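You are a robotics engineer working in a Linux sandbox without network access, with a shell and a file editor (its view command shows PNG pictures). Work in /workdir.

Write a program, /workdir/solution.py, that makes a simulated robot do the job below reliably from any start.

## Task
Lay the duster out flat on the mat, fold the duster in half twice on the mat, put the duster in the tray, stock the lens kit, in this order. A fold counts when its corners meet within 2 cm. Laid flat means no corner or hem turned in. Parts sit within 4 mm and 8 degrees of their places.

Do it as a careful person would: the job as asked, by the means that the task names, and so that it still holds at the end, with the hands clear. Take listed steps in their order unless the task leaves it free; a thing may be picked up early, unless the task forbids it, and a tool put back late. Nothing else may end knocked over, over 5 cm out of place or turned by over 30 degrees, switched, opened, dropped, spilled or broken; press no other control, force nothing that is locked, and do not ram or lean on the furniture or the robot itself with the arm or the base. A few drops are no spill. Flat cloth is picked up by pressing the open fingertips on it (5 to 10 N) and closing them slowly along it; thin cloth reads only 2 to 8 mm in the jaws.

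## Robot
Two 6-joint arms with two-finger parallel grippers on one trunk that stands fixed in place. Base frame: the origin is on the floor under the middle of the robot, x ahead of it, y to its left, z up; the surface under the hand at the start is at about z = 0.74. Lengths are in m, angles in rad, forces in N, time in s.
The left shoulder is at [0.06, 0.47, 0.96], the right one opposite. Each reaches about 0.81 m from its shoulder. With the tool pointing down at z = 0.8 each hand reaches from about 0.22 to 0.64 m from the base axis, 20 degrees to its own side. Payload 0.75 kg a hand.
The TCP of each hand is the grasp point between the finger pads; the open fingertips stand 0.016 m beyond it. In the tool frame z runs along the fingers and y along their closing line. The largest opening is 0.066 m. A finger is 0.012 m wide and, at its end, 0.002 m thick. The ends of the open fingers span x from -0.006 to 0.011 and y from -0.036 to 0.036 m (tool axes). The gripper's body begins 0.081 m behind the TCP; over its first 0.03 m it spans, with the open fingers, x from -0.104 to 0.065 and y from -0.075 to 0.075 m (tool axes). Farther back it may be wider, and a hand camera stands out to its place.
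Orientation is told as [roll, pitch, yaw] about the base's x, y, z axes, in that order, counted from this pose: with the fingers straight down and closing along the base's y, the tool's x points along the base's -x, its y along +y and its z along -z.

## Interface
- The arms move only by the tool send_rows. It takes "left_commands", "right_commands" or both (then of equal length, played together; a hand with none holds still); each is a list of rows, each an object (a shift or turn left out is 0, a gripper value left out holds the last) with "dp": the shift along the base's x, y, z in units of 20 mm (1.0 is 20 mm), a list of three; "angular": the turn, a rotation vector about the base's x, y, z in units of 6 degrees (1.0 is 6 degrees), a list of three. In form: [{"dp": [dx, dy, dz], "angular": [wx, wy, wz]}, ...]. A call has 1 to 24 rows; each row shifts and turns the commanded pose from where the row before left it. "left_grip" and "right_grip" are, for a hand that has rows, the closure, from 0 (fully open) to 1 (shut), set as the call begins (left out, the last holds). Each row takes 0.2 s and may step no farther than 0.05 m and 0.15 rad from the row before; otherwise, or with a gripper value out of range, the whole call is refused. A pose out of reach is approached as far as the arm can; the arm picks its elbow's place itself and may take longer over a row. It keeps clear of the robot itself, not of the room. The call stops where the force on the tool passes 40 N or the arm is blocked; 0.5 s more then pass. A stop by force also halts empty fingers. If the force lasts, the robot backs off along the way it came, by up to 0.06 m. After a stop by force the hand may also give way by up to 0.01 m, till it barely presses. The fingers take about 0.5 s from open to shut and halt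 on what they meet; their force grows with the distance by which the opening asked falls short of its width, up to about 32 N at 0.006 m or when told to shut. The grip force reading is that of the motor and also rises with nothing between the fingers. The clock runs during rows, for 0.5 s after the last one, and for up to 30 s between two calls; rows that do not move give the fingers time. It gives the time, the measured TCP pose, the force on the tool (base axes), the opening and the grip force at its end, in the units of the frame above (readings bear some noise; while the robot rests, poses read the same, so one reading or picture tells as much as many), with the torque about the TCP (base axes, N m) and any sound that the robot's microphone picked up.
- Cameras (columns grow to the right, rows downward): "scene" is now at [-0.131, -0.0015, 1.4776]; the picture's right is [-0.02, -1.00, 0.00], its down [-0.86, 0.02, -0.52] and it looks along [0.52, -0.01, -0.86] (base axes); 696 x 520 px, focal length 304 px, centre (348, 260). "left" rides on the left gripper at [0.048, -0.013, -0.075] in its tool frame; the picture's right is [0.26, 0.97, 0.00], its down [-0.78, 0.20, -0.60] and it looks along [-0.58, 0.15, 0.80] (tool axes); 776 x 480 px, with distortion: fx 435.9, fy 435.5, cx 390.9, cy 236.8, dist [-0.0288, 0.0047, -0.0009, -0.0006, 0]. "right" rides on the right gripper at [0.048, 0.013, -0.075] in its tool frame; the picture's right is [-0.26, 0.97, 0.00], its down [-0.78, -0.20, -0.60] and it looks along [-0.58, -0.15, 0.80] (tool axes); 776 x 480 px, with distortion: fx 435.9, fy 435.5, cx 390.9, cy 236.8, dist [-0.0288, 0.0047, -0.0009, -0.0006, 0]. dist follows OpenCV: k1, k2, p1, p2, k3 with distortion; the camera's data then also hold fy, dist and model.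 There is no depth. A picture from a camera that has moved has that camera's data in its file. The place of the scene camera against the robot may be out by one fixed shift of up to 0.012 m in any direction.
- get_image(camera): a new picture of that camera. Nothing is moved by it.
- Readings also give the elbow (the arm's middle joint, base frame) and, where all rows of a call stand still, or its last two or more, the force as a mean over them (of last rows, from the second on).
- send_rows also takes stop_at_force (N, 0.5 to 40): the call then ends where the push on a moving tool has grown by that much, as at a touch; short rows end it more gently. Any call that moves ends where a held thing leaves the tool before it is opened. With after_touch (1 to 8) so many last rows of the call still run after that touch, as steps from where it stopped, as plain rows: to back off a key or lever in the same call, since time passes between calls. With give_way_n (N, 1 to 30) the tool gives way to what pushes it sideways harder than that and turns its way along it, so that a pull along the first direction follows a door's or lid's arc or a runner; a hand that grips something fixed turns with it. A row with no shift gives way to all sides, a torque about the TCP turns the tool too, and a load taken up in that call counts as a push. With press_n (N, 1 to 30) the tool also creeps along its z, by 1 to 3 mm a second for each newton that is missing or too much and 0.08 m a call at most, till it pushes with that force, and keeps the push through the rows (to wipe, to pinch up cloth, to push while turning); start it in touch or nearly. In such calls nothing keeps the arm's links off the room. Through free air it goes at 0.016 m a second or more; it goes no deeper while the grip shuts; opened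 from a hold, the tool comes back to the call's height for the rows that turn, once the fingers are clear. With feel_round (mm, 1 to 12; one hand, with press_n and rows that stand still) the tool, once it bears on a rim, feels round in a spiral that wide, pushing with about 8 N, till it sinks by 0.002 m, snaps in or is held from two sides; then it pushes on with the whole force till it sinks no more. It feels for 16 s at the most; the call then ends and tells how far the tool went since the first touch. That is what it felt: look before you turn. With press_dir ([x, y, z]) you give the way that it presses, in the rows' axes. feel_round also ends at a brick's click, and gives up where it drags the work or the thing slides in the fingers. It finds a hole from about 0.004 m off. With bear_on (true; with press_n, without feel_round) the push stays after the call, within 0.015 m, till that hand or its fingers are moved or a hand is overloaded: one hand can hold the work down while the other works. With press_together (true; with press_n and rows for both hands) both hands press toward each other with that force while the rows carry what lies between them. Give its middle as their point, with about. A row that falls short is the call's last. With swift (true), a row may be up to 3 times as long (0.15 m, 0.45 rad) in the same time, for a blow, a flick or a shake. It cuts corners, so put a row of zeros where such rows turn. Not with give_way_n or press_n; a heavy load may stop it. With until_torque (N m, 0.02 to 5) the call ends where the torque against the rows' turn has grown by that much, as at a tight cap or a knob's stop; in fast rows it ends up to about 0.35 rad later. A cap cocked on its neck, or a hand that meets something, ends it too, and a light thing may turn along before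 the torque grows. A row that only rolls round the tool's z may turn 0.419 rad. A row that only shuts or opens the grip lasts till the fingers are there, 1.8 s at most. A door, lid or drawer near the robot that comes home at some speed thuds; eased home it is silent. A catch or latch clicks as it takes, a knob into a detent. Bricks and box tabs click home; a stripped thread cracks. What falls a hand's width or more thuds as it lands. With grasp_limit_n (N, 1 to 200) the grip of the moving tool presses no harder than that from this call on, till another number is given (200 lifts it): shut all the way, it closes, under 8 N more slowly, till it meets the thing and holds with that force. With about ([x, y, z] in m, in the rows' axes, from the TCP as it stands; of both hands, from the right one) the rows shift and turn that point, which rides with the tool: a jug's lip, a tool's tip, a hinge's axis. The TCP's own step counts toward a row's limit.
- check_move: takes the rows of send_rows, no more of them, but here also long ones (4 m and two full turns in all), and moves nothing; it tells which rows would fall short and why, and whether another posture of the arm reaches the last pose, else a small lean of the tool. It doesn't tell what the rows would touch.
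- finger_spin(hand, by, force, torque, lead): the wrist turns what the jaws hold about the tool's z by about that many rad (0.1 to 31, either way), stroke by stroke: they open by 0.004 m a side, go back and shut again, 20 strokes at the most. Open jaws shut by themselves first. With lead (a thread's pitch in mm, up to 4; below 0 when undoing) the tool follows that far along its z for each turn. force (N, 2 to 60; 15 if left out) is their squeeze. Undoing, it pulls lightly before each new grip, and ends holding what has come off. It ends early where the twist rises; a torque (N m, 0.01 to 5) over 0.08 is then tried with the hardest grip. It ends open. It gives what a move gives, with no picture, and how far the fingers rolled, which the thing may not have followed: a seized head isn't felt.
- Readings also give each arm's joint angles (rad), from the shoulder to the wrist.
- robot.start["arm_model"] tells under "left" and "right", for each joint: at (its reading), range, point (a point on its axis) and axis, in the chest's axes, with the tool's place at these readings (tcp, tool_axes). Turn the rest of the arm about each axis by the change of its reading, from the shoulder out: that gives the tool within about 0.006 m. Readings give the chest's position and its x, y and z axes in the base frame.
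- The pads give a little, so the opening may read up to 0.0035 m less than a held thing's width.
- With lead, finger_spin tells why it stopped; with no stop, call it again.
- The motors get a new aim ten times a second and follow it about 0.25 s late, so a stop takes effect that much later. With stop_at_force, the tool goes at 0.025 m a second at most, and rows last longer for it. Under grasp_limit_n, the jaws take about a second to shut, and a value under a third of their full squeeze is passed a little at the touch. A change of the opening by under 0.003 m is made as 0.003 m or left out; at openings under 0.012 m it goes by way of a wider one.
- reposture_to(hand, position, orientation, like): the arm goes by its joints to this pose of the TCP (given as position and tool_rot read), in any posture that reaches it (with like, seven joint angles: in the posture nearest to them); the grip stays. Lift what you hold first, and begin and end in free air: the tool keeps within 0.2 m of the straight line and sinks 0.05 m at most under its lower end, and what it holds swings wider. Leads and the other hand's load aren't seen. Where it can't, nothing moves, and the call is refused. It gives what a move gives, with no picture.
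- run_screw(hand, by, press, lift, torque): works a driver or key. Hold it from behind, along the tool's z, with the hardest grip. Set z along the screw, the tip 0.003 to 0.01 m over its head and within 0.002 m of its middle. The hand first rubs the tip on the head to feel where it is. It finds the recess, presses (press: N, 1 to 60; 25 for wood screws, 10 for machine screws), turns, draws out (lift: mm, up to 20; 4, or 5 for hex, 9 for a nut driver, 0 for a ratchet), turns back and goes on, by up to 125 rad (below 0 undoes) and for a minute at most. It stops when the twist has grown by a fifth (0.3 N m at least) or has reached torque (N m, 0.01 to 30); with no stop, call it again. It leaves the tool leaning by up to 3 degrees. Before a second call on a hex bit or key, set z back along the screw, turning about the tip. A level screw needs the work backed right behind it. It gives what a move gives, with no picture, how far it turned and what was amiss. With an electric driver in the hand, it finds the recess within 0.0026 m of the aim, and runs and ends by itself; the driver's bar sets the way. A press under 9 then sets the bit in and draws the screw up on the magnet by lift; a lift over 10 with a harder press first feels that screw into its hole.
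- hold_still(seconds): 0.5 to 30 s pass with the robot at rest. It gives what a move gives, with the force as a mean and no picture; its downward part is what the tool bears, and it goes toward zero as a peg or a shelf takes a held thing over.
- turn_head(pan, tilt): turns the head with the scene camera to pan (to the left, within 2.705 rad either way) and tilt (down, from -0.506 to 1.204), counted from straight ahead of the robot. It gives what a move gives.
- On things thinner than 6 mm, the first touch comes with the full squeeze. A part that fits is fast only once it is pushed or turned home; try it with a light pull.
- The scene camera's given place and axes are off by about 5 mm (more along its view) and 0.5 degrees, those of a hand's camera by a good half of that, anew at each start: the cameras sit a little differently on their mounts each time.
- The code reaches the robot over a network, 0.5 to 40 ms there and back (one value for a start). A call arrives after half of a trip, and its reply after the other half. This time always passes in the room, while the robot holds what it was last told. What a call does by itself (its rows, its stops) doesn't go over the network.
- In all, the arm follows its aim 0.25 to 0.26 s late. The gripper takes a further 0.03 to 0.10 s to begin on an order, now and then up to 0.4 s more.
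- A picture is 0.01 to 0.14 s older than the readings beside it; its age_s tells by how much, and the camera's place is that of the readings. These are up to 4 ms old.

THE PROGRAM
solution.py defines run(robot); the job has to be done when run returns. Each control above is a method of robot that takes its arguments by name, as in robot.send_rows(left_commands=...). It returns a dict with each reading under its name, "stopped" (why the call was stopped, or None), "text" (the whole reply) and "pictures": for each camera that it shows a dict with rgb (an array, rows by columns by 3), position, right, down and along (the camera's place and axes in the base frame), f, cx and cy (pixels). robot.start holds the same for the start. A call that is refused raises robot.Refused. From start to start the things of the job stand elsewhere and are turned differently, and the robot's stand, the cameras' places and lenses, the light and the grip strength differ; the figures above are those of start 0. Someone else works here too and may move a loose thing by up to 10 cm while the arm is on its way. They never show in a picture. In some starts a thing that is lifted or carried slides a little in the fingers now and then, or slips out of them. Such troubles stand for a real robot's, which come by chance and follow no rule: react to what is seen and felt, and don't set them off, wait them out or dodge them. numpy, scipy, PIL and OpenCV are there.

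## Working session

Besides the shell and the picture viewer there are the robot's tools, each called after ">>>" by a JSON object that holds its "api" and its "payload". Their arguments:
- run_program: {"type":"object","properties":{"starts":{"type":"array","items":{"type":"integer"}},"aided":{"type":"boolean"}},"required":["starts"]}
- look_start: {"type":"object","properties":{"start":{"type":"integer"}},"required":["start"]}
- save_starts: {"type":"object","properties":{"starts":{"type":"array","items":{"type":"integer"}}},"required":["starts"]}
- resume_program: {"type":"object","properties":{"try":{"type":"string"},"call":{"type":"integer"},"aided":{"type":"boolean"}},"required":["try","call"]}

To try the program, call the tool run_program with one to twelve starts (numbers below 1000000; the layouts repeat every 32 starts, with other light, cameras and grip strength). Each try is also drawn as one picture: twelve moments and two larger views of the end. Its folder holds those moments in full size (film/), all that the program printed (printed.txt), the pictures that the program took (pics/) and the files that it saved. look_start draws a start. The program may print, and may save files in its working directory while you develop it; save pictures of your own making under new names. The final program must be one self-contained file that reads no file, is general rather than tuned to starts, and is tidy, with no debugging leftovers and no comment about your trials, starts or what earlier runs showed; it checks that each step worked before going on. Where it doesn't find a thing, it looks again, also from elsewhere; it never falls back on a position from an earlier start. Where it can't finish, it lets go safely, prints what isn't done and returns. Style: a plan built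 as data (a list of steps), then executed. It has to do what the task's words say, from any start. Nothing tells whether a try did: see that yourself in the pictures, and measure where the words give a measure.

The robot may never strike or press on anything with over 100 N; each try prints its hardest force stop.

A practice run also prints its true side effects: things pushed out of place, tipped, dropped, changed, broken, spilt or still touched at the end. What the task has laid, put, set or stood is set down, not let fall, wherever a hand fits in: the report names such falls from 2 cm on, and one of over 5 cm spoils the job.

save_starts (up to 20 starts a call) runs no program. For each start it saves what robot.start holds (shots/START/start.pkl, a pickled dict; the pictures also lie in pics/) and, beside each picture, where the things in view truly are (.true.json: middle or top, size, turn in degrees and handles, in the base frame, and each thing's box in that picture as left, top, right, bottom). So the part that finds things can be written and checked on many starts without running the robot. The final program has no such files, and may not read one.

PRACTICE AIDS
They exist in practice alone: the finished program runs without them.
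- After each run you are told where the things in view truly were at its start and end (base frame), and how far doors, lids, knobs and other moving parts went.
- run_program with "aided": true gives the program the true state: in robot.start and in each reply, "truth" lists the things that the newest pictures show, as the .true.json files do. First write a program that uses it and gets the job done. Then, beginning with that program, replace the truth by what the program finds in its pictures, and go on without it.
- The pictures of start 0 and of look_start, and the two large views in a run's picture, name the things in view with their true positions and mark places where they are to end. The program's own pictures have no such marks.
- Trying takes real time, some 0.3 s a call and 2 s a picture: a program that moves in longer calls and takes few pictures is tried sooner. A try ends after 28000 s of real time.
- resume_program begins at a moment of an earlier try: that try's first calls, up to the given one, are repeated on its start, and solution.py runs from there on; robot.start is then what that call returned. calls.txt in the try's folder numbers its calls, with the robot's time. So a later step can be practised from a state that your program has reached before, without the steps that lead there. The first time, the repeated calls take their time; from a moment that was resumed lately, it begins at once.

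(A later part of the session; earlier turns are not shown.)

```bash
cd /workdir; cat src/75_kitsight.py src/80_kit.py
```

```text
# ---------------------------------------------------------------- seeing the lens kit

@dataclass
class Part:
    """A round part, made of bands (top, radius at the bottom, radius at the top, colour) from its foot up.

    hole is the place of its hole, to the left of the rack's middle; it is held at one of the heights grips,
    with the force squeeze.
    """
    name: str
    hole: float
    grips: tuple
    squeeze: float
    bands: list

    @property
    def radius(self):
        return self.bands[0][1]

    @property
    def height(self):
        return self.bands[-1][0]

    def slices(self, spacing):
        """Rows of (height, radius, slope, band), about that far apart."""
        rows, bottom = [], 0
        for band, (top, lower, upper, _) in enumerate(self.bands):
            count = max(1, round((top - bottom) / spacing))
            rows += [(bottom + share * (top - bottom), lower + share * (upper - lower), (upper - lower) / (top - bottom), band)
                     for share in (np.arange(count) + 0.5) / count]
            bottom = top
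        return np.array(rows)


WHITE, BLUE, BLACK, BROWN = (200, 190, 165), (38, 57, 76), (25, 26, 20), (95, 70, 45)
RED, TEAL = (135, 38, 28), (31, 63, 53)
KIT = [
    Part("lens spray bottle", 0.0797, (0.045, 0.054), 25,
         [(0.0283, 0.016, 0.016, None), (0.054, 0.0164, 0.0164, BLUE), (0.0622, 0.016, 0.016, WHITE),
          (0.0716, 0.016, 0.009, WHITE), (0.095, 0.009, 0.009, BLUE)]),
    Part("lens brush", 0.029, (0.047, 0.058), 25,
         [(0.0682, 0.008, 0.008, BLACK), (0.0785, 0.0066, 0.0066, None), (0.095, 0.0056, 0.008, BROWN),
          (0.1, 0.008, 0.0053, BROWN)]),
    Part("air blower", -0.026, (0.04,), 14,
         [(0.045, 0.021, 0.021, RED), (0.0645, 0.021, 0.008, RED), (0.099, 0.0045, 0.0023, BLACK)]),
    Part("swab tube", -0.0832, (0.045, 0.06), 22,
         [(0.0294, 0.012, 0.012, TEAL), (0.0514, 0.0123, 0.0123, TEAL), (0.0636, 0.012, 0.012, TEAL),
          (0.0782, 0.012, 0.012, WHITE), (0.08, 0.012, 0.0102, None)]),
]
RACK_TOP, HOLE_FLOOR, HOLE_EDGE = 0.764, 0.744, 0.0023
RACK_HALF = np.array([0.032, 0.108])


def facing(view, feet, axes):
    """For parts with these feet and axes: the ways to the camera and sideways, and the camera's distance and height."""
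    sight = view.position - feet
    height = np.sum(sight * axes, axis=-1, keepdims=True)
    front = sight - height * axes
    distance = norm(front, axis=-1, keepdims=True)
    return front / distance, np.cross(axes, front / distance), distance, height


def colour_match(view, part, feet):
    """How much more like the part's colours the picture is where it would stand than beside that."""
    colours = log_colours(view, 0.5)
    front, side, _, _ = facing(view, feet, UP)
    scores, weights = [], []
    rows = part.slices(0.008)
    for band, (_, _, _, colour) in enumerate(part.bands):
        if colour is None:
            continue
        gap = colours - np.log(np.array(colour, np.float32) + 12)
        shade = gap.mean(2)
        likeness = np.exp(-(shade / 0.7) ** 2 - np.sum((gap - shade[..., None]) ** 2, axis=2) / 0.25 ** 2)
        z, radius = rows[rows[:, 3] == band, :2].T[..., None]
        left, *inside, right = [
            np.nan_to_num(read_at(likeness, view, feet[:, None] + z * UP + ahead * radius * front[:, None]
                                  + (across * radius + beyond) * side[:, None])).mean(1)
            for across, ahead, beyond in [(-1, 0, -0.005), (-0.55, 0.8, 0), (0, 1, 0), (0.55, 0.8, 0), (1, 0, 0.005)]]
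        scores.append(np.mean(inside, axis=0) - (left + right) / 2)
        weights.append(len(z) * (0.4 if colour == WHITE else 1))
    return np.average(scores, axis=0, weights=weights)


def axes_of(values):
    axes = np.c_[values[:, 3:5], np.ones(len(values))]
    return axes / norm(axes, axis=1, keepdims=True)


def part_in(view, part, foot, axis, spread, squeeze=1.0):
    """The part's foot and axis as its edges show them in a close view, and how well they show."""
    colours = log_colours(view)
    z, radius, slope, _ = part.slices(0.003).T
    rims = [(0, part.radius)] + [(top, upper) for top, _, upper, _ in part.bands[:-1]]
    rim_z, rim_radius = np.repeat(rims, 9, axis=0).T
    rim_angle = np.tile(np.linspace(-1.1, 1.1, 9), len(rims))

    def score(values, blur):
        feet, axes = values[:, :3], axes_of(values)
        front, side, distance, height = facing(view, feet, axes)
        grazing = np.arccos(np.clip((radius + slope * (height - z)) / distance, -1, 1))
        angles = np.c_[grazing, -grazing, np.tile(rim_angle, (len(values), 1))][..., None]
        outward = np.cos(angles) * front[:, None] + squeeze * np.sin(angles) * side[:, None]
        points = feet[:, None] + np.r_[z, z, rim_z][:, None] * axes[:, None] + np.r_[radius, radius, rim_radius][:, None] * outward
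        across = blur * np.where(np.arange(len(points[0]))[:, None] < 2 * len(z), outward, axes[:, None])
        step = norm(read_at(colours, view, points + across) - read_at(colours, view, points - across), axis=-1)
        return np.nan_to_num(step / (step + 0.3), nan=0.25).mean(1)

    found, quality = fit(score, np.r_[foot, axis[:2] / axis[2]], spread, (max(0.0012, max(spread[:3]) / 2), 0.0003))
    return found[:3], axes_of(found[None])[0], quality


def placed(points, places):
    """Points of the rack's own frame, for each of its places (x, y, z, heading)."""
    x, y, z, angle = np.atleast_2d(places).T[..., None]
    c, s = towards(angle)
    return np.stack(np.broadcast_arrays(x + c * points[:, 0] - s * points[:, 1],
                                        y + s * points[:, 0] + c * points[:, 1], z), -1)


def rack_edges(inset):
    """Points of the rack's top that lie that far from the edges of its holes and its own."""
    ring = towards(np.arange(0, 360, 12)).T
    along = np.linspace(-0.9, 0.9, 16)
    border = [(side, s) for side in (-1, 1) for s in along] + [(s, side) for side in (-1, 1) for s in along[1::3]]
    return np.vstack([ring * (part.radius + HOLE_EDGE + inset) + [0, part.hole] for part in KIT]
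                     + [np.array(border) * (RACK_HALF - inset)])


def rack_match(view):
    """A function that scores places of the rack by how much lighter its top is than what borders on it."""
    light = log_colours(view, 0.6).mean(2)

    def score(places, blur):
        step = read_at(light, view, placed(rack_edges(blur), places)) - read_at(light, view, placed(rack_edges(-blur), places))
        return np.nan_to_num(step / (np.abs(step) + 0.15), nan=0.1).mean(1)

    return score


def rack_in(view, rack, spread):
    """The rack's place (x, y, z, heading) as a view shows it, and how well it shows."""
    return fit(rack_match(view), rack, spread, (max(0.001, max(spread[:3]) / 2), 0.0005))


def hole_of(part, rack):
    return placed(np.array([[0, part.hole]]), rack)[0, 0]


def find_rack(view, mat):
    """The rack's place anywhere to the right of the mat, or None."""
    places = grid_round([mat[0] + 0.08, mat[1] - 0.34, RACK_TOP, 0], [0.13, 0.13, 0, 15], [0.006, 0.006, 1, 5])
    score = rack_match(view)
    guess = places[np.argmax(np.concatenate([score(some, 0.004) for some in np.array_split(places, 8)]))]
    rack, quality = rack_in(view, guess, np.array([0.004, 0.004, 0.0001, 2]))
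    log("RACK", rack, quality, score(guess[None], 0.004))  #D
    return rack if score(guess[None], 0.004)[0] > 0.3 else None


def find_parts(views, rack, doubtful=()):
    """The likeliest foot of every part, on the table or in its hole; doubtful holds (part, foot) found wrong."""
    feet = grid_round([0.53, rack[1] - 0.13, TABLE], [0.29, 0.27, 0], [0.004, 0.003, 1])
    ahead, aside = ((feet[:, :2] - rack[:2]) @ np.c_[towards(rack[3]), towards(rack[3] + 90)]).T
    feet = feet[(ahead > RACK_HALF[0]) | (aside < -RACK_HALF[1]) | (ahead < -0.04)]
    found = {}
    for part in sorted(KIT, key=lambda part: -part.radius):
        places = np.vstack([grid_round(at(hole_of(part, rack), HOLE_FLOOR), [0.008, 0.006, 0], [0.004, 0.003, 1]), feet])
        taken = list(found.values()) + [foot for name, foot in doubtful if name == part.name]
        places = places[np.all([norm(places - foot, axis=1) > 0.028 for foot in taken + [np.zeros(3)]], axis=0)]
        scores = sum(np.maximum(colour_match(view, part, places), 0) for view in views)
        found[part.name] = places[np.argmax(scores)]
        log("PART", part.name, found[part.name], scores.max(), TRUTH.get(part.name, {}).get("centre"))  #D
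    return found


# ---------------------------------------------------------------- stocking the lens kit

OVER_PARTS, CARRYING = 0.89, 0.925
OUT_OF_SIGHT = (0.22, -0.52, 1.05, -10, 12, 0)
LOOKOUTS = [(0.25, -0.30, 0.98, 10, 12, 2), (0.42, -0.42, 0.96, 40, 10, 8), (0.40, -0.12, 0.96, -25, 10, -4)]
SEARCH = [np.zeros(2)] * 2 + [0.002 * towards(angle) for angle in (225, 135, 315, 45)]


def gripper_shape(opening):
    """Points on the fingers, the camera and the body, in the tool's frame."""
    fingers = [(x * (0.009 + 0.2 * back), side * (opening / 2 + y * (0.003 + 0.38 * back)), FINGERTIP - back)
               for back in np.linspace(0, 0.097, 12) for side in (-1, 1) for x in (-1, 0, 1) for y in (0, 0.5, 1)]
    camera = [(0.068, y, -0.062) for y in np.linspace(-0.04, 0.04, 7)]
    body = [(x, y, -0.081) for x in np.linspace(-0.104, 0.065, 12) for y in np.linspace(-0.075, 0.075, 11)]
    return np.array(fingers + camera + body)


def clearance(pose, shape, others):
    """The least gap between the gripper and the standing parts, given as (part, foot)."""
    points = pose[:3] + shape @ tool_axes(*pose[3:]).T
    return min([np.maximum(norm(points[:, :2] - foot[:2], axis=1) - part.radius, points[:, 2] - foot[2] - part.height).min()
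                for part, foot in others], default=np.inf)


def upright_grip(point, yaw, tilt):
    return np.r_[point, yaw, tilt * towards(yaw)]


def plan_grip(part, foot, hole, others):
    """The poses in which to take a part and to set it into its hole, with the same tilt."""
    def best_pose(point, tilt, opening):
        options, shape = [], gripper_shape(opening)
        for off in range(-70, 71, 10):
            pose = upright_grip(point, bearing("right", point) + off, tilt)
            if all(reachable("right", pose + np.r_[lift * UP, 0, 0, 0]) for lift in (0, 0.11)):
                options.append((0.15 * abs(off) + 3000 * max(0, 0.014 - clearance(pose, shape, others)), pose))
        return min(options, key=lambda option: option[0], default=(np.inf, None))

    options = []
    for tilt in range(10, 51, 4):
        for grip in part.grips:
            one, take = best_pose(foot + grip * UP, tilt, opening_for(part))
            other, put = best_pose(at(hole, HOLE_FLOOR + grip), tilt, 2 * part.radius + 0.012)
            options.append((one + other + 0.4 * abs(tilt - 22) + 100 * grip, take, put))
    cost, take, put = min(options, key=lambda option: option[0])
    log("GRIP", part.name, cost, take, put, take is not None and (clearance(take, gripper_shape(opening_for(part)), others), clearance(put, gripper_shape(2 * part.radius + 0.012), others)))  #D
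    if cost == np.inf:
        raise Failed(f"the {part.name} is out of reach")
    return take, put


def opening_for(part):
    return min(FULL_OPENING, 2 * part.radius + 0.026)


def raised(pose, z):
    return np.r_[pose[:2], z, pose[3:]]


def hop(rig, pose, over=OVER_PARTS, **options):
    """Take the right hand straight up, over the standing parts and straight down to a pose."""
    here = rig.pose("right")
    rig.move({"right": [raised(here, max(here[2], over)), raised(pose, max(pose[2], over)), pose]}, **options)


def look_at(rig, point, wrist, standing, opening):
    """A view of a point below the fingertips, from as near as the standing parts allow."""
    for distance in np.arange(0.145, 0.4, 0.015):
        pose = np.r_[point - tool_axes(*wrist) @ ([0.048, 0.013, -0.075] + distance * np.array([-0.3, -0.07, 0.95])), wrist]
        if clearance(pose, gripper_shape(opening), standing) > 0.02:
            break
    hop(rig, pose, grip={"right": opening})
    rig.stay(RIGHT)
    return rig.look("right")


def take_stock(rig, mat, doubtful, again):
    """The rack's place and the parts' feet; again adds views from the hand to that of the head."""
    views = []
    for pose in LOOKOUTS[:3 * again]:
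        hop(rig, np.array(pose), grip={"right": FULL_OPENING})
        views.append(rig.look("right"))
    hop(rig, np.array(OUT_OF_SIGHT), CARRYING)
    views.insert(0, rig.look("scene"))
    save("s", views[0].rgb[150:400, 380:660], scale=2)  #D
    for view in views:
        rack = find_rack(view, mat)
        if rack is not None:
            return rack, find_parts(views, rack, doubtful)
    return None, {}


def held_part(rig, part, grip):
    """A view, and in it the foot and axis of the held part, which were last at grip in the tool's frame."""
    view, (p, axes) = rig.look("right"), rig.tool("right")
    squeeze = min(1, (rig.width("right") + 0.0013) / (2 * part.radius))
    foot, axis, quality = part_in(view, part, p + axes @ grip[0], axes @ grip[1], IN_HAND, squeeze)
    if quality < 0.47:
        foot, axis, quality = max((part_in(view, part, p + axes @ grip[0] + drop * UP, axes @ grip[1], 2.5 * IN_HAND, squeeze)
                                   for drop in (-0.014, -0.007, 0, 0.007)), key=lambda found: found[2])
    kp(view, part, foot, axis, f"held q{quality:.2f}")  #D
    return view, foot, axis


IN_HAND = np.array([0.002, 0.002, 0.002, 0.025, 0.025])
ON_TABLE = np.array([0.005, 0.005, 0.003, 0.008, 0.008])


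def has_part(rig, part):
    return -0.011 < rig.width("right") - 2 * part.radius < 0.003 and rig.state["right_grip_force"] > 2


def take_part(rig, part, foot, pose):
    """Grip a standing part and lift it. Returns its foot and axis in the tool's frame, or None."""
    grip = pose[:3] - foot
    hop(rig, pose + np.r_[0.003 * UP, 0, 0, 0], step=0.025, grip={"right": opening_for(part)})
    for _ in range(3):
        view = rig.look("right")
        foot, axis, quality = part_in(view, part, foot, UP, ON_TABLE)
        kp(view, part, foot, axis, f"at q{quality:.2f} {((foot + grip - rig.pose('right')[:3]) * 1000).round()}")  #D
        if quality < 0.33:
            return None
        if norm(foot + grip - rig.pose("right")[:3]) < 0.004:
            break
        rig.settle({"right": np.r_[foot + grip, pose[3:]]}, 0.0025)
    rig.stay(RIGHT, grip={"right": 0}, grasp_limit_n=part.squeeze)
    if not has_part(rig, part):
        rig.stay(RIGHT, grip={"right": opening_for(part)})
        return None
    p, axes = rig.tool("right")
    return (foot - p) @ axes * [1, 0, 1], axis @ axes * [1, 0, 1]


def sight_hole(rig, part, grip, rack):
    """The held part's grip and the rack's place, brought up to date by the hand's camera as far as it shows them."""
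    view, foot, axis = held_part(rig, part, grip)
    p, axes = rig.tool("right")
    places = grid_round(rack, [0.015, 0.015, 0, 3], [0.0025, 0.0025, 1, 1.5])
    near, wide = (rack_in(view, guess, np.array([0.002, 0.002, 0.0012, 0.8]))
                  for guess in (rack, places[np.argmax(rack_match(view)(places, 0.002))]))
    seen, quality = wide if wide[1] > near[1] + 0.015 else near
    log("SEAT", part.name, (hole_of(part, seen) - foot) * 1000, np.degrees(axis[:2]), near[1], wide[1], true_gap(part))  #D
    return ((foot - p) @ axes, axis @ axes), seen if quality > 0.125 else rack


def seat_part(rig, part, grip, rack, wrist):
    """Carry the held part to its hole and push it home, steering by the hand's camera. Returns its grip and if it is in."""
    hover = 0.011
    pose = np.r_[hole_of(part, rack) + 0.018 * UP - tool_axes(*wrist) @ grip[0], wrist]
    hop(rig, pose, CARRYING, step=0.03)
    aims = [-0.0008 * towards(bearing("right", pose)) + offset for offset in SEARCH]
    steered, lowered = 0, 0
    while aims and has_part(rig, part):
        grip, rack = sight_hole(rig, part, grip, rack)
        p, axes = rig.tool("right")
        gap = hole_of(part, rack) - p - axes @ grip[0]
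        fix = gap + at(aims[0], hover)
        upright = np.cross(axes @ grip[1], UP)
        if gap[2] > 0.015:
            return grip, True
        if gap[2] > 0.002 and norm(gap[:2]) < 0.005 and lowered < 4:
            rig.shift({"right": (gap[2] - 0.02) * UP}, step=0.005)
            rig.stay(RIGHT, rows=4, **PRESS)
            lowered += 1
        elif gap[2] > -0.0015 and (lowered or norm(fix[:2]) > 0.002) or lowered > 2:
            rig.shift({"right": (gap[2] + 0.027) * UP}, step=0.015)
            aims, steered, lowered = (aims[1:], 0, 0) if lowered or steered > 6 else (aims, steered + 1, 0)
        elif not lowered and steered < 7 and gap[2] <= -0.0015 and (
                norm(fix[:2]) > 0.0009 + 0.0002 * steered or fix[2] < -0.007 or norm(upright) > 0.045):
            upright *= norm(upright) > 0.035
            rig.swoop({"right": np.r_[upright, fix * [1, 1, 0.7] - np.cross(upright, axes @ grip[0])]}, 0.012)
            steered += 1
        else:
            rig.shift({"right": (gap[2] - 0.009) * UP}, step=0.005)
            lowered += 1
    return grip, False


def let_go_of(rig, part):
    rig.stay(RIGHT, grip={"right": 2 * part.radius + 0.012})
    rig.move({"right": raised(rig.pose("right"), OVER_PARTS)}, step=0.02)


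def stand_on_table(rig, part, grip, foot, wrist):
    axes = tool_axes(*wrist)
    upright = np.cross(axes @ grip[1], UP)
    hop(rig, np.r_[foot + 0.012 * UP - turn(upright) @ axes @ grip[0], wrist], CARRYING, step=0.02)
    rig.send({"right": [(np.zeros(3), upright / 3)] * 3})
    rig.stay(RIGHT, rows=8, **PRESS)
    let_go_of(rig, part)


def rack_from_near(rig, part, rack, wrist, standing):
    """The rack's place as seen from above a part's hole, or None."""
    view = look_at(rig, hole_of(part, rack), wrist, standing, 2 * part.radius + 0.012)
    places = grid_round(rack, [0.024, 0.024, 0, 4], [0.003, 0.003, 1, 2])
    rack, quality = rack_in(view, places[np.argmax(rack_match(view)(places, 0.003))], np.array([0.002, 0.002, 0.003, 1]))
    kr(view, rack, f"rack q{quality:.2f}")  #D
    return rack if quality > 0.2 else None


def part_from_near(rig, part, foot, wrist, standing):
    """The foot of a part as seen from above where it was taken to stand, or None."""
    view = look_at(rig, foot + 0.03 * UP, wrist, standing, FULL_OPENING)
    places = grid_round(foot, [0.04, 0.04, 0], [0.003, 0.003, 1])
    match = colour_match(view, part, places)
    seen, axis, quality = part_in(view, part, places[np.argmax(match)], UP, ON_TABLE)
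    kp(view, part, seen, axis, f"see q{quality:.2f} m{match.max():.2f} {((seen - foot) * 1000).round()}")  #D
    return seen if quality > 0.3 else None


def in_its_hole(part, foot, rack):
    return norm(foot - at(hole_of(part, rack), HOLE_FLOOR)) < 0.012


def stock(rig, mat, part):
    """Take a part from the table and stand it in its hole in the rack."""
    doubtful = []
    for attempt in range(6):
        rack, feet = take_stock(rig, mat, doubtful, attempt > 2)
        if rack is None:
            continue
        foot = feet[part.name]
        if in_its_hole(part, foot, rack):
            return
        standing = [(other, feet[other.name]) for other in KIT]
        take, put = plan_grip(part, foot, hole_of(part, rack), [other for other in standing if other[0] is not part])
        near_rack = rack_from_near(rig, part, rack, put[3:], standing)
        if near_rack is None:
            continue
        near_foot = part_from_near(rig, part, foot, take[3:], standing)
        if near_foot is None:
            doubtful = doubtful[-1:] + [(part.name, foot)]
            continue
        grip = take_part(rig, part, near_foot, take + np.r_[near_foot - foot, 0, 0, 0])
        moved = 0
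        for _ in range(3 * (grip is not None)):
            grip, seated = seat_part(rig, part, grip, near_rack + moved, put[3:])
            if seated:
                return let_go_of(rig, part)
            if not has_part(rig, part):
                break
            now = take_stock(rig, mat, [], False)[0]
            moved = 0 if now is None else now - rack
        if grip is not None and has_part(rig, part):
            stand_on_table(rig, part, grip, near_foot, take[3:])
    raise Failed(f"the {part.name} is not in its hole")


def are_stocked(rig, mat, parts):
    rack, feet = take_stock(rig, mat, [], False)
    return rack is not None and all(in_its_hole(part, feet[part.name], rack) for part in parts)
```

```bash
cd /workdir; cat dev/f6.py; python3 dev/f6.py 127 | cut -c1-1500
```

```text
import sys,glob,re
for d in sorted(glob.glob(f'/workdir/runs/{sys.argv[1]}_start*')):
    if len(sys.argv)>2 and d.split('start')[1] not in sys.argv[2:]: continue
    out=['==',d.split('start')[1]]
    for l in open(d+'/log.txt'):
        w=l.split()
        if l.startswith('ROUND'): out.append(f"\n {w[2]}"+('L' if 'left' in l else '')+('R' if 'right' in l else '') if 'left' not in l and 'right' not in l else f"| {w[2]}"+('L' if 'left' in l else '')+('R' if 'right' in l else ''))
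        if l.startswith('PINCH'): out.append(f"p{w[1][0]}{float(w[-3])*1000:.1f}:{w[-1][:-1]}")
        if l.startswith('AIR'): out.append(f"a{float(w[2])*1000:.1f}:{w[5][:-1]}")
        m=re.match(r'  pic s_\d+ D=([\d.]+) A=([\d.]+) (.*) rt',l)
        if m: out.append(f"D{m.group(1)[2:]} A{m.group(2)[3:]} {m.group(3).replace(' ','')}")
        if l.startswith('LAY'): out.append(f"LAY{float(w[1])*1000:.0f}")
        if l.startswith('SWUNG'): out.append('swung')
        if l.startswith('SQUARE'): out.append(f"SQ{w[-1][:4]}")
        if l.startswith('HEMS'): out.append('H'+str(len(re.findall('True, True',l))))
        if l.startswith('STROKES'): out.append('dr')
        if l.startswith('SHEET flat'): out.append('flat? '+' '.join(str(round(float(x)*1000)) for x in re.findall(r'[\d.]+',l[l.find(']]'):])[:9]))
        if l.startswith('DONE lay'): out.append('FLAT')
    print(*out)
== 100 
 15 pl3.3:12 | 33L a1.5:33 | 53R a1.8:35 | 74L a1.5:42 | 90LR D192 A44 [(0,29),(2,39)] LAY382 pl0.0:39 pl1.8:20 | 125LR D288 A69 [(1,28),(2,37)] LAY250 
 135 SQ1.34 H0 pl2.2:29 | 153L a1.5:20 | 168LR D221 A50 [(0,34),(2,17)] LAY392 pl2.2:15 | 192LR D285 A47 [(1,7),(2,17)] | 198L a1.8:22 | 218R a1.8:24 | 239L a0.0:24 a1.1:56 | 272LR D180 A44 [(2,29),(0,62)] LAY381 pl1.8:8 | 296LR D295 A68 [(1,11),(0,64)] LAY243 
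 307 SQ1.20 H1 pl2.2:38 pr2.2:20 | 330LR D293 A88 [(2,39),(3,16)] LAY264 
 340 SQ1.00 dr flat? 309 291 311 298 3 1 3 7 14 
 357 H2 pl2.0:35 pr2.2:31 | 376LR D266 A81 [(2,36),(3,31)] LAY270 
 387 SQ1.01 flat? 309 236 315 235 8 4 3 7 5 
 391 H1 pl1.8:22 pr1.8:18 | 412LR D283 A83 [(1,26),(0,18)] LAY257 
 423 SQ0.99 dr flat? 313 312 310 314 5 3 7 9 7 flat? 313 312 310 315 4 3 7 10 7 FLAT
== 101 
 15 pl1.7:45 | 30L a1.7:23 | 51R a1.4:30 | 68LR D178 A51 [(0,25),(2,19)] LAY390 pl3.4:65 | 92LR D157 A30 [(1,67),(2,19)] | 97L a1.7:29 | 117R a1.4:35 | 133LR D179 A45 [(0,26),(2,27)] LAY389 pl2.2:31 | 155LR D302 A70 [(3,23),(2,24)] LAY238 
 166 H0 pl1.7:80 | 186L a1.7:19 | 206R a1.7:28 | 224LR D204 A50 [(1,24),(3,16)] LAY365 pl2.0:15 | 245LR D262 A45 [(0,11),(3,16)] | 250L a0.0:28 a1.4:30 | 289R a1.4:30 | 306LR D220 A54 [(1,25),(3,30)] LAY395 pl2.0:17 | 327LR D256 A40 [(0,15),(3,29)] | 334L a0.0:25 a0.0:46 a0.0:13 a1.7:40 | 405R a1.7:24 | 422LR D249 A60 [(1,20),(3,42)] LAY381 pl2.0:26 | 445LR D309 A84 [(2,19),(3,26)] LAY264 
 456 SQ0.98 dr dr dr flat? 303 299 314 316 4 2 9 6 11 
 497 H1
== 104 
 15 pl3.7:53 | 32L a1.9:35 | 52R a1.9:24 | 71LR D164 A39 [(0,20),(2,31)] LAY374 pl1.5:14 | 95LR D254 A76 [(1,18),(2,30)] LAY276 swung 
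 107 H1 pl2.2:25 pr1.9:37 | 128LR D281 A82 [(0,27),(3,37)] LAY238 swung 
 140 SQ1.0 dr dr dr dr dr dr flat? 319 315 316 316 1 5 7 4 5 flat? 319 315 315 316 1 5 7 4 5 FLAT
== 105 
 15 pl2.6:31 | 32L a1.2:49 | 52R a1.4:21 | 69LR D211 A52 [(0,18),(2,43)] LAY391 pl1.4:19 | 94LR D292 A58 [(1,15),(2,42)] | 101L a0.0:51 a1.2:45 | 134LR D171 A45 [(1,14),(3,40)] LAY402 pl2.2:27 | 156LR D275 A79 [(2,22),(3,34)] LAY278 
 167 SQ1.00 dr flat? 316 321 316 321 3 3 7 4 4 flat? 316 321 316 321 3 3 7 4 4 FLAT
== 108 
 15 pl2.8:33 | 37L a1.6:25 | 56R a1.4:15 | 72LR D208 A49 [(0,20),(2,21)] LAY407 pl1.6:8 | 95LR D276 A81 [(3,3),(2,22)] LAY290 
 104 SQ0.99 dr flat? 316 317 319 314 0 2 7 15 11 flat? 316 317 319 314 0 1 7 15 11 FLAT 
 222 pl2.3:86 | 231L a1.8:28 | 251R a1.6:49 | 272L a0.0:25 a1.8:40 | 308R a1.6:38 | 329L 
 333 pl2.8:28 | 340L a0.0:30 a0.0:50 a1.6:39 | 395R a0.0:45 a0.0:41 a0.0:40 a0.0:43 
 472 pl3.5:42 | 489L
== 109 
 15 pl2.4:78 | 28L a0.0:16 a0.0:26 a1.5:33 | 82R a1.3:24 | 98LR D199 A54 [(3,25),(1,32)] LAY384 pl1.8:22 | 120LR D296 A88 [(0,24),(1,27)] LAY277 
 131 SQ0.99 dr dr flat? 317 323 317 310 3 1 7 5 6 flat? 317 323 316 311 3 1 6 5 6 FLAT 
 256 pl2.0:92 | 263L a0.7:37 a1.3:37 | 300R a1.3:36 | 318LR D198 A47 [(2,33),(0,40)] LAY387 pl1.3:20 | 339LR D322 A94 [(3,23),(0,36)] LAY288 
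 349 SQ1.00 dr flat? 316 318 317 325 1 5 7 12 10 flat? 316 318 317 325 1 5 7 11 10 FLAT 
 462 pl2.0:95 | 470L a0.2:33
== 110 
 15 pl2.0:33 | 29L a2.3:27 | 48R a0.0:37 a1.6:35 | 80LR D145 A35 [(3,38),(1,21)] LAY366 pl1.6:15 | 105LR D315 A61 [(2,21),(1,21)] | 112L a1.4:19 | 128LR D214 A50 [(2,21),(0,13)] LAY409 pl0.0:39 pl2.3:13 | 164LR D231 A42 [(1,11),(0,12)] | 170L a0.0:22 a2.0:26 | 207R a1.0:32 a1.0:42 a1.6:50 | 260L a1.6:66 | 281R a1.2:26 | 301L 
 305 pl3.0:56 | 316L a10.7:19 | 337R a1.7:31 | 354LR D223 A54 [(2,37),(0,25)] LAY400 pl1.8:7 | 381LR D297 A64 [(1,13),(0,25)] | 387R a1.2:34 | 405LR D223 A53 [(2,33),(0,25)] LAY410 pl1.6:19 | 428LR D295 A72 [(1,26),(0,24)] LAY286 
 438 H0 pl2.2:26 | 452L a2.2:25 | 466LR D197 A44 [(2,31),(0,19)] LAY364 pl1.0:18 | 487LR D328 A81 [(1,28),(0,19)] LAY261 
 498
== 112 
 15 pl2.3:42 | 28L a0.0:49 a1.9:41 | 65R a1.1:28 | 81LR D201 A47 [(0,21),(2,41)] LAY370 pl1.1:2 | 105LR D279 A43 [(1,6),(2,40)] | 112L a1.5:30 | 132R a1.1:33 | 148LR D212 A49 [(0,27),(2,30)] LAY387 pl2.3:32 | 174LR D218 A36 [(1,27),(2,30)] | 180L a1.1:32 | 200R a0.0:58 a1.5:32 | 234LR D205 A46 [(0,27),(2,32)] LAY387 pl1.5:13 | 259LR D235 A44 [(1,20),(2,31)] | 267L a1.5:33 | 283LR D204 A50 [(1,24),(3,33)] LAY371 pl1.5:22 | 309LR D311 A98 [(0,17),(3,32)] LAY284 
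 319 SQ1.01 dr flat? 314 304 316 304 3 1 8 7 10 flat? 315 303 315 305 3 1 8 7 10 FLAT 
 409 pl0.0:93 
 417 pl1.5:79 | 426L a1.5:19 | 446R a1.5:31 | 462LR D234 A53 [(0,23),(2,26)] LAY406 pl1.1:1 | 487LR D293 A86 [(1,6),(2,24)] LAY285 
 497 SQ0.99
== 96 
 15 pl1.6:54 | 29L a1.6:23 | 49R a1.8:27 | 69L a2.1:40 | 89R a0.0:63 a0.0:27 a0.5:75 a2.1:39 | 161L 
 165 pl1.6:40 | 178L a1.8:32 | 199R 
 202 pr0.0:810 
 220 
 233 
 245 
 257 
 269 
 281 
 293 
 305 
 317 
 329 
 341 
 353 
 365 
 377 
 389 
 401 
 413 
 425 
 437 
 449 
 461 
 473 
 485 
 497
== 97 
 15 pl7.4:16 | 30L a1.4:53 | 50R a2.0:20 | 66LR D184 A44 [(0,23),(2,49)] LAY386 pl2.2:21 | 90LR D263 A74 [(1,19),(2,25)] LAY271 
 101 SQ1.00 dr flat? 318 315 314 319 3 2 6 6 5 flat? 318 315 314 319 3 2 6 6 5 FLAT 
 217 pl1.8:86 | 225L a1.6:31 | 245R a1.4:16 | 260LR D189 A46 [(3,20),(1,29)] LAY365 pl2.0:15 | 284LR D265 A46 [(2,10),(1,29)] | 291R a0.0:28 a1.4:46 | 325LR D210 A53 [(3,41),(1,29)] LAY391 pl2.2:34 | 347LR D290 A68 [(0,28),(1,29)] LAY242 
 358 H1 pl2.0:32 pr2.0:47 | 380LR D331 A74 [(3,32),(2,79)] LAY207 
 391 H1 pl2.0:37 pr2.0:39 | 410LR D316 A78 [(0,37),(1,39)] LAY212 
 422 SQ0.98 dr dr dr flat? 305 303 317 306 6 0 7 4 12 flat? 305 303 317 306 7 0 7 4 12 FLAT
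== 98 
 15 pl2.0:27 | 34L a1.3:36 | 54R a1.7:29 | 71LR D217 A53 [(0,31),(2,32)] LAY384 pl2.0:20 | 95LR D296 A88 [(1,23),(2,33)] LAY298 
 104 SQ0.99 dr flat? 316 321 308 317 1 4 7 6 5 flat? 316 321 307 317 1 4 7 6 5 FLAT 
 218 pl1.7:68 | 225L a1.7:24 | 245R a1.7:17 | 261LR D194 A48 [(3,20),(1,20)] LAY396 pl2.3:21 | 286LR D293 A86 [(2,23),(1,19)] LAY282 
 296 SQ1.02 dr flat? 315 320 314 318 5 1 5 6 7 flat? 315 320 314 319 4 1 5 6 7 FLAT 
 380 pl0.0:113 
 388 H1 
 397 H1 
 406 H1 
 415 pl1.3:123 | 427L a1.7:26 | 446R a1.7:37 | 462LR D180 A49 [(2,37),(0,24)] LAY377 pl1.7:86 | 489LR D149 A29 [(3,93),(0,23)] | 494L
== 99 
 15 pl3.0:50 | 32L a6.3:57 | 52R a1.5:20 | 72L a2.0:28 | 89LR D204 A48 [(0,19),(2,25)] LAY386 pl1.5:16 | 110LR D288 A80 [(3,17),(2,25)] LAY274 
 121 SQ0.99 dr flat? 317 319 316 317 4 1 4 4 3 flat? 317 319 316 317 4 1 4 4 3 FLAT
```

```bash
cd /workdir; awk '/  > 18[5-9] |  > 19[0-9] |  > 20[0-9] /{p=1} /  > 212 /{p=0} p' runs/127_start96/log.txt | cut -c1-260 | head -80
```

```text
  > 185 263.0 r [0.394, -0.017, 1.069] [90, -1, 90] F[-0.3, 0.2, -2.8] w0.0655/0.2  
  pic a_041 r (2, 32) rt 903
  > 187 263.9 r [0.326, -0.016, 1.107] [91, 0, 90] F[3.1, 2.8, -0.1] w0.0655/0.0  
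  pic a_042 r (2, 11) rt 907
TIP scene [-1.266, -8.861, -8.145] hand [8.343, 27.523, -0.689] 10.9299 8.0716
  > 189 265.1 r [0.353, 0.007, 1.119] [91, 0, 90] F[-2.4, -2.3, -0.4] w0.0655/0.0  
  > 190 265.8 r [0.361, 0.01, 1.117] [90, 0, 90] F[-2.8, -2.2, -1.1] w0.0655/0.1  
  > 191 267.4 r [0.367, 0.07, 1.115] [90, 1, 90] F[-2.5, -2.3, 0.4] w0.0655/0.1  
  > 192 268.1 r [0.361, 0.074, 1.116] [90, 0, 90] F[-2.4, -2.0, 0.5] w0.0655/0.1  
  > 193 273.6 r [0.361, 0.075, 1.117] [90, 0, 90] F[-2.3, -2.0, -0.6] w0.0018/2.2  
  > 194 274.5 r [0.361, 0.075, 1.117] [90, 0, 90] F[-1.0, -1.7, -0.5] w0.0018/2.4  
  pic h_043 r air w1.8 (2, 32) rt 935
AIR right 0.0018 2.4 [2, 32] [0.003, -0.011, -0.03] 0.2986
  > 196 277.7 l [0.415, 0.217, 1.187] [-87, 29, -19] F[2.9, -1.8, 0.9] w0.0014/32.9 r [0.418, -0.05, 1.187] [88, 25, 31] F[-2.0, -3.7, -3.4] w0.0018/2.0  
  > 197 278.4 l [0.416, 0.218, 1.186] [-87, 29, -20] F[1.4, -1.6, 1.7] w0.0014/33.2 r [0.422, -0.049, 1.178] [87, 27, 30] F[3.9, 4.9, 3.1] w0.0018/1.5  
  > 198 279.5 l [0.417, 0.219, 1.186] [-87, 29, -20] F[0.7, -0.7, 0.6] w0.066/0.2  
  > 199 280.8 l [0.418, 0.279, 1.22] [-86, 28, -19] F[-0.4, -1.7, -1.5] w0.066/0.1  
ROUND 280.8 199 ['right'] 0
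  > 200 284.3 l [0.247, 0.449, 1.063] [-11, 11, 2] F[1.3, -0.8, 0.5] w0.066/0.0  
  > 201 287.3 r [0.381, -0.084, 1.402] [141, 49, 62] F[-1.3, -0.7, -3.1] w0.0018/1.6  
  > 202 289.4 r [0.38, -0.085, 1.406] [141, 49, 62] F[-0.8, -0.4, -1.3] w0.0018/1.3  
ROUND 289.4 202 [] 0
  > 203 294.7 r [0.244, -0.336, 1.063] [30, 9, 3] F[0.3, 1.2, 0.9] w0.0018/2.4  
TOP free A=0.0037 [[[0.279, -0.243, 0.75], [0.213, -0.37, 0.798], [0.227, -0.341, 1.06], [0.297, -0.318, 0.773]], 0.15, 1.069]
  pic v_044 free A=0.0037 0.15 rt 998
  > 205 298.7 r [0.283, -0.219, 0.781] [48, 0, -1] F[-3.9, -4.8, 14.5] w0.0504/0.1  
  > 206 299.7 r [0.292, -0.208, 0.782] [48, 1, 1] F[-0.2, 1.3, 3.1] w0.0504/0.0 stopped in row 1 (right hand): the force on the tool passed its limit at 43 N (the readings are from 
  > 207 300.5 r [0.292, -0.208, 0.782] [48, 1, 1] F[-4.7, -5.4, 30.4] w0.0504/0.1  
  > 208 301.3 r [0.291, -0.208, 0.781] [50, 1, 1] F[1.4, -2.4, 24.3] w0.0508/1.5  
  > 209 302.0 r [0.291, -0.208, 0.781] [50, 1, 1] F[5.7, 2.0, 19.2] w0.0508/1.5  
  > 210 303.5 r [0.288, -0.21, 0.781] [50, 0, 0] F[6.2, 2.1, 13.7] w0.0506/0.9  
level [['r', -0.18, -1.07, 13.7, [287.8, -209.9, 765.4]]]
  > 211 304.4 r [0.287, -0.21, 0.781] [49, 1, -1] F[3.8, 2.1, 13.5] w0.0506/1.2  
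level [['r', -0.87, -1.06, 13.5, [287.4, -210.4, 765.2]]]
```

```bash
cd /workdir; grep -h '^AIR' runs/12[5-7]_start*/log.txt | awk '{print $2,$3,$4}' | sort | awk '{printf "%s %.1f/%s; ", substr($1,1,1),$2*1000,$3}'; echo; echo; grep -h '^  > ' runs/12[4-7]_start*/log.txt | grep -o 'w0\.00[0-9]*/[0-9.]*\|w0\.0/[0-9.]*' | sed 's/w//' | awk -F/ '{w=$1*1000; b=(w<0.15)?"0":(w<0.6)?"<0.6":(w<1.0)?"<1":(w<5)?"<5":">5"; f=($2<1)?"<1":($2<1.5)?"<1.5":($2<3)?"<3":($2<10)?"<10":">10"; c[b" "f]++} END{for(k in c) print k,c[k]}' | sort
```

```text
l 0.0/0.0; l 0.0/14.9; l 0.0/16.2; l 0.0/16.3; l 0.0/16.7; l 0.0/17.1; l 0.0/17.1; l 0.0/22.2; l 0.0/25.7; l 0.0/26.2; l 0.0/27.4; l 0.0/29.7; l 0.0/31.7; l 0.5/32.3; l 0.7/21.9; l 0.9/32.7; l 1.0/32.8; l 1.0/32.9; l 1.1/33.1; l 1.1/33.4; l 1.2/32.3; l 1.2/32.8; l 1.2/32.9; l 1.2/33.1; l 1.2/33.3; l 1.2/33.3; l 1.3/27.8; l 1.3/28.5; l 1.3/32.6; l 1.3/33.1; l 1.3/33.2; l 1.3/33.3; l 1.3/33.3; l 1.3/33.5; l 1.4/21.2; l 1.4/21.8; l 1.4/22.0; l 1.4/23.5; l 1.4/28.2; l 1.4/29.4; l 1.4/32.7; l 1.4/32.7; l 1.4/32.9; l 1.4/32.9; l 1.4/33.0; l 1.4/33.1; l 1.4/33.3; l 1.4/33.3; l 1.5/21.0; l 1.5/25.1; l 1.5/32.8; l 1.5/33.0; l 1.5/33.0; l 1.5/33.1; l 1.5/33.4; l 1.5/33.8; l 1.6/20.5; l 1.6/20.7; l 1.6/20.9; l 1.6/21.3; l 1.6/21.7; l 1.6/28.1; l 1.6/28.2; l 1.6/31.9; l 1.6/32.7; l 1.6/32.8; l 1.6/32.8; l 1.6/33.2; l 1.7/19.4; l 1.7/24.0; l 1.7/24.2; l 1.7/24.3; l 1.7/31.4; l 1.7/32.7; l 1.7/32.9; l 1.7/32.9; l 1.7/33.0; l 1.7/33.1; l 1.7/33.2; l 1.7/33.3; l 1.7/33.4; l 1.7/33.5; l 1.7/6.5; l 1.8/10.9; l 1.8/24.1; l 1.8/32.8; l 1.8/32.9; l 1.8/33.0; l 1.8/33.0; l 1.8/33.0; l 1.8/33.0; l 1.8/33.1; l 1.8/33.3; l 1.8/33.3; l 1.8/33.6; l 1.8/5.1; l 1.9/22.8; l 1.9/32.6; l 1.9/32.8; l 1.9/33.1; l 1.9/5.9; l 2.0/21.8; l 2.0/24.3; l 2.1/13.1; l 2.4/32.6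; l 5.3/33.3; l 7.7/14.0; r 0.0/14.1; r 0.0/14.8; r 0.0/15.0; r 0.0/16.0; r 0.0/16.5; r 0.0/17.7; r 0.0/2.2; r 0.0/21.0; r 0.0/22.4; r 0.0/24.1; r 0.0/25.0; r 0.0/25.1; r 0.0/25.1; r 0.0/25.4; r 0.0/25.7; r 0.0/25.9; r 0.0/26.5; r 0.0/29.4; r 0.0/29.4; r 0.0/31.3; r 0.2/0.1; r 0.3/33.1; r 0.5/33.1; r 0.7/28.1; r 0.8/26.4; r 0.8/33.0; r 1.0/24.3; r 1.0/32.9; r 1.1/32.9; r 1.1/33.1; r 1.1/33.6; r 1.2/32.9; r 1.2/32.9; r 1.2/33.1; r 1.2/33.1; r 1.2/33.3; r 1.2/33.7; r 1.3/23.5; r 1.3/23.6; r 1.3/32.5; r 1.3/32.9; r 1.3/33.0; r 1.3/33.0; r 1.4/21.2; r 1.4/21.8; r 1.4/23.5; r 1.4/27.9; r 1.4/28.3; r 1.4/32.7; r 1.4/32.7; r 1.4/32.9; r 1.4/33.0; r 1.4/33.4; r 1.4/33.7; r 1.5/21.0; r 1.5/23.2; r 1.5/24.7; r 1.5/27.6; r 1.5/30.2; r 1.5/32.7; r 1.5/32.9; r 1.5/33.0; r 1.5/33.0; r 1.5/33.1; r 1.5/33.1; r 1.5/33.1; r 1.5/33.1; r 1.5/33.3; r 1.6/20.8; r 1.6/20.9; r 1.6/20.9; r 1.6/21.0; r 1.6/21.1; r 1.6/21.6; r 1.6/21.8; r 1.6/21.8; r 1.6/22.9; r 1.6/23.6; r 1.6/24.2; r 1.6/27.7; r 1.6/28.1; r 1.6/32.1; r 1.6/32.7; r 1.6/32.8; r 1.6/33.0; r 1.6/33.0; r 1.6/33.2; r 1.6/33.2; r 1.6/33.4; r 1.7/11.5; r 1.7/24.4; r 1.7/32.3; r 1.7/32.5; r 1.7/32.7; r 1.7/32.9; r 1.7/33.0; r 1.7/33.0; r 1.7/33.1; r 1.7/33.2; r 1.7/33.3; r 1.7/33.5; r 1.7/33.6; r 1.8/1.5; r 1.8/2.4; r 1.8/20.6; r 1.8/21.3; r 1.8/21.7; r 1.8/24.1; r 1.8/31.0; r 1.8/32.2; r 1.8/32.7; r 1.8/32.8; r 1.8/33.0; r 1.8/33.0; r 1.8/33.3; r 1.8/4.6; r 1.9/32.1; r 1.9/32.9; r 1.9/33.1; r 1.9/8.3; r 2.0/32.8; r 2.0/33.1; r 2.1/32.8; r 2.2/8.9; r 2.3/4.1; r 2.3/5.6; r 2.6/32.7; r 2.6/6.6; r 2.6/6.7; r 3.0/33.2; r 6.3/33.6; r 6.5/4.1; r 8.5/33.1; r 10.7/30.9; 

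0 <1 8
0 <10 2
0 <3 6
0 >10 1459
<0.6 <1 5
<0.6 >10 15
<1 <1 1
<1 >10 54
<5 <1 2
<5 <1.5 3
<5 <10 892
<5 <3 52
<5 >10 4101
>5 <10 58
>5 <3 11
>5 >10 92
```

```bash
cd /workdir; awk '/^STEP stock the swab/{p=1} p' runs/127_start105/log.txt | grep -v '^  > \|^PART\|^KP\|  pic s_' | cut -c1-200 | head -70
```

```text
STEP stock the swab tube 524.6 390
RACK [0.599, -0.236, 0.764, -0.491] 0.3336 [0.6620000004768372]
GRIP swab tube 12.0 [0.464, -0.441, 0.786, -5.933, 21.882, -2.274] [0.598, -0.319, 0.789, 55.62, 12.423, 18.157] [0.1076, 0.0143]
  pic k_105 rack q0.23 rt 1359
KR [0.595, -0.226, 0.759, 3.187] rack q0.23
  pic k_106 see q0.48 m0.56 [-4. 11.  4.] rt 1363
  pic k_107 at q0.60 [ 0.  2. -4.] rt 1365
  pic k_108 at q0.61 [-1.  0.  1.] rt 1367
  pic k_109 held q0.59 rt 1374
SEAT swab tube [0.709, -0.33, -14.008] [1.835, 1.082] 0.1839 0.1839 [[-4.0, -3.0, -5.0], 1]
  pic k_110 held q0.58 rt 1378
SEAT swab tube [-6.36, -2.103, -6.17] [0.78, 1.467] 0.2244 0.2188 [[-8.0, -6.0, 0.0], 0]
  pic k_111 held q0.60 rt 1382
SEAT swab tube [-12.501, -4.085, -4.241] [1.299, 1.659] 0.2403 0.2404 [[-13.0, -7.0, 0.0], 0]
  pic k_112 held q0.59 rt 1386
SEAT swab tube [-12.649, -4.001, -4.492] [0.928, 1.625] 0.2189 0.1734 [[-14.0, -8.0, 0.0], 0]
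  pic k_113 held q0.61 rt 1389
SEAT swab tube [-6.936, -1.729, -4.95] [1.67, 1.914] 0.2086 0.2086 [[-9.0, -6.0, 0.0], 1]
  pic k_114 held q0.63 rt 1395
SEAT swab tube [1.937, 2.377, -2.927] [1.597, 0.909] 0.187 0.1899 [[-0.0, -0.0, 3.0], 1]
  pic k_115 held q0.62 rt 1398
SEAT swab tube [1.604, -0.809, -3.847] [2.096, 0.557] 0.1938 0.1927 [[-2.0, -2.0, 1.0], 2]
  pic k_116 held q0.58 rt 1402
SEAT swab tube [-3.148, -2.173, -10.087] [-0.486, 0.095] 0.2167 0.2167 [[-4.0, -2.0, -8.0], 2]
  pic k_117 held q0.59 rt 1406
SEAT swab tube [-0.082, 1.745, -10.482] [-0.721, 0.155] 0.1999 0.1973 [[-1.0, 1.0, -8.0], 2]
  pic k_118 held q0.58 rt 1411
SEAT swab tube [2.436, -1.012, -11.785] [-0.641, 0.27] 0.2141 0.2141 [[2.0, -2.0, -8.0], 2]
  pic k_119 held q0.59 rt 1414
SEAT swab tube [1.902, 1.476, -8.627] [-0.222, 0.27] 0.2176 0.1934 [[2.0, 1.0, -6.0], 2]
  pic k_120 held q0.56 rt 1417
SEAT swab tube [0.519, 0.715, 5.182] [-0.753, 0.142] 0.1302 0.0888 [[0.0, 1.0, 7.0], 2]
  pic k_121 held q0.56 rt 1422
SEAT swab tube [-5.277, 0.34, 6.664] [-2.139, -0.214] 0.1033 0.1146 [[1.0, 1.0, 8.0], 3]
  pic k_122 held q0.59 rt 1426
SEAT swab tube [3.722, 0.817, -6.148] [0.954, 0.511] 0.1998 0.1991 [[3.0, 1.0, -3.0], 1]
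  pic k_123 held q0.58 rt 1429
SEAT swab tube [-2.356, 0.525, -27.491] [-0.942, -0.058] 0.2856 0.2852 [[-3.0, 1.0, -24.0], 2]
  pic k_124 held q0.59 rt 1432
SEAT swab tube [2.506, 3.57, -17.086] [-0.728, 0.217] 0.1941 0.1596 [[2.0, 3.0, -13.0], 2]
  pic k_125 held q0.59 rt 1435
SEAT swab tube [2.774, 0.516, -9.357] [-0.569, 0.343] 0.228 0.2248 [[3.0, 1.0, -7.0], 2]
  pic k_126 held q0.57 rt 1438
SEAT swab tube [-0.122, 0.183, 5.157] [-1.606, 0.058] 0.1363 0.0832 [[1.0, 1.0, 8.0], 2]
  pic k_127 held q0.56 rt 1445
SEAT swab tube [-5.036, 1.093, 5.317] [-2.912, -0.402] 0.1262 0.1076 [[1.0, 0.0, 8.0], 3]
  pic k_128 held q0.59 rt 1448
SEAT swab tube [3.711, 0.704, -7.692] [0.375, 0.595] 0.2071 0.1928 [[2.0, 0.0, -5.0], 1]
  pic k_129 held q0.57 rt 1451
SEAT swab tube [0.174, -0.545, -20.634] [-1.219, -0.041] 0.2318 0.1965 [[-1.0, -1.0, -17.0], 2]
  pic k_130 held q0.57 rt 1455
SEAT swab tube [-1.412, -2.588, -14.255] [-1.574, 0.147] 0.2594 0.2578 [[-1.0, -2.0, -11.0], 3]
  pic k_131 held q0.58 rt 1458
SEAT swab tube [1.732, -1.291, -14.902] [-1.734, -0.085] 0.2723 0.2723 [[2.0, -1.0, -11.0], 3]
  pic k_132 held q0.56 rt 1462
SEAT swab tube [0.79, -0.875, 6.154] [-2.28, -0.254] 0.1505 0.1268 [[1.0, -1.0, 9.0], 3]
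  pic k_133 held q0.57 rt 1469
SEAT swab tube [-0.921, -7.588, 6.716] [-3.591, -0.75] 0.1005 0.1245 [[1.0, 0.0, 11.0], 4]
  pic k_134 held q0.57 rt 1475
SEAT swab tube [-5.713, -6.811, 6.972] [-3.843, -0.839] 0.1217 0.1181 [[1.0, 0.0, 11.0], 4]
  pic k_135 held q0.59 rt 1482
SEAT swab tube [4.092, 0.962, -4.896] [0.056, 0.257] 0.1738 0.1848 [[4.0, 1.0, -1.0], 1]
  pic k_136 held q0.58 rt 1485
SEAT swab tube [-3.532, 1.044, -24.01] [-1.287, 0.041] 0.2372 0.2354 [[-3.0, 1.0, -20.0], 2]
  pic k_137 held q0.58 rt 1489
SEAT swab tube [-5.629, 2.685, -17.95] [-1.769, 0.07] 0.2331 0.2035 [[-5.0, 2.0, -14.0], 3]
  pic k_138 held q0.58 rt 1493
SEAT swab tube [0.901, 1.443, -13.438] [-1.356, 0.675] 0.2305 0.149 [[2.0, 1.0, -9.0], 3]
  pic k_139 held q0.59 rt 1497
SEAT swab tube [1.794, 2.005, -9.161] [-1.052, 0.234] 0.209 0.209 [[3.0, 3.0, -7.0], 2]
```

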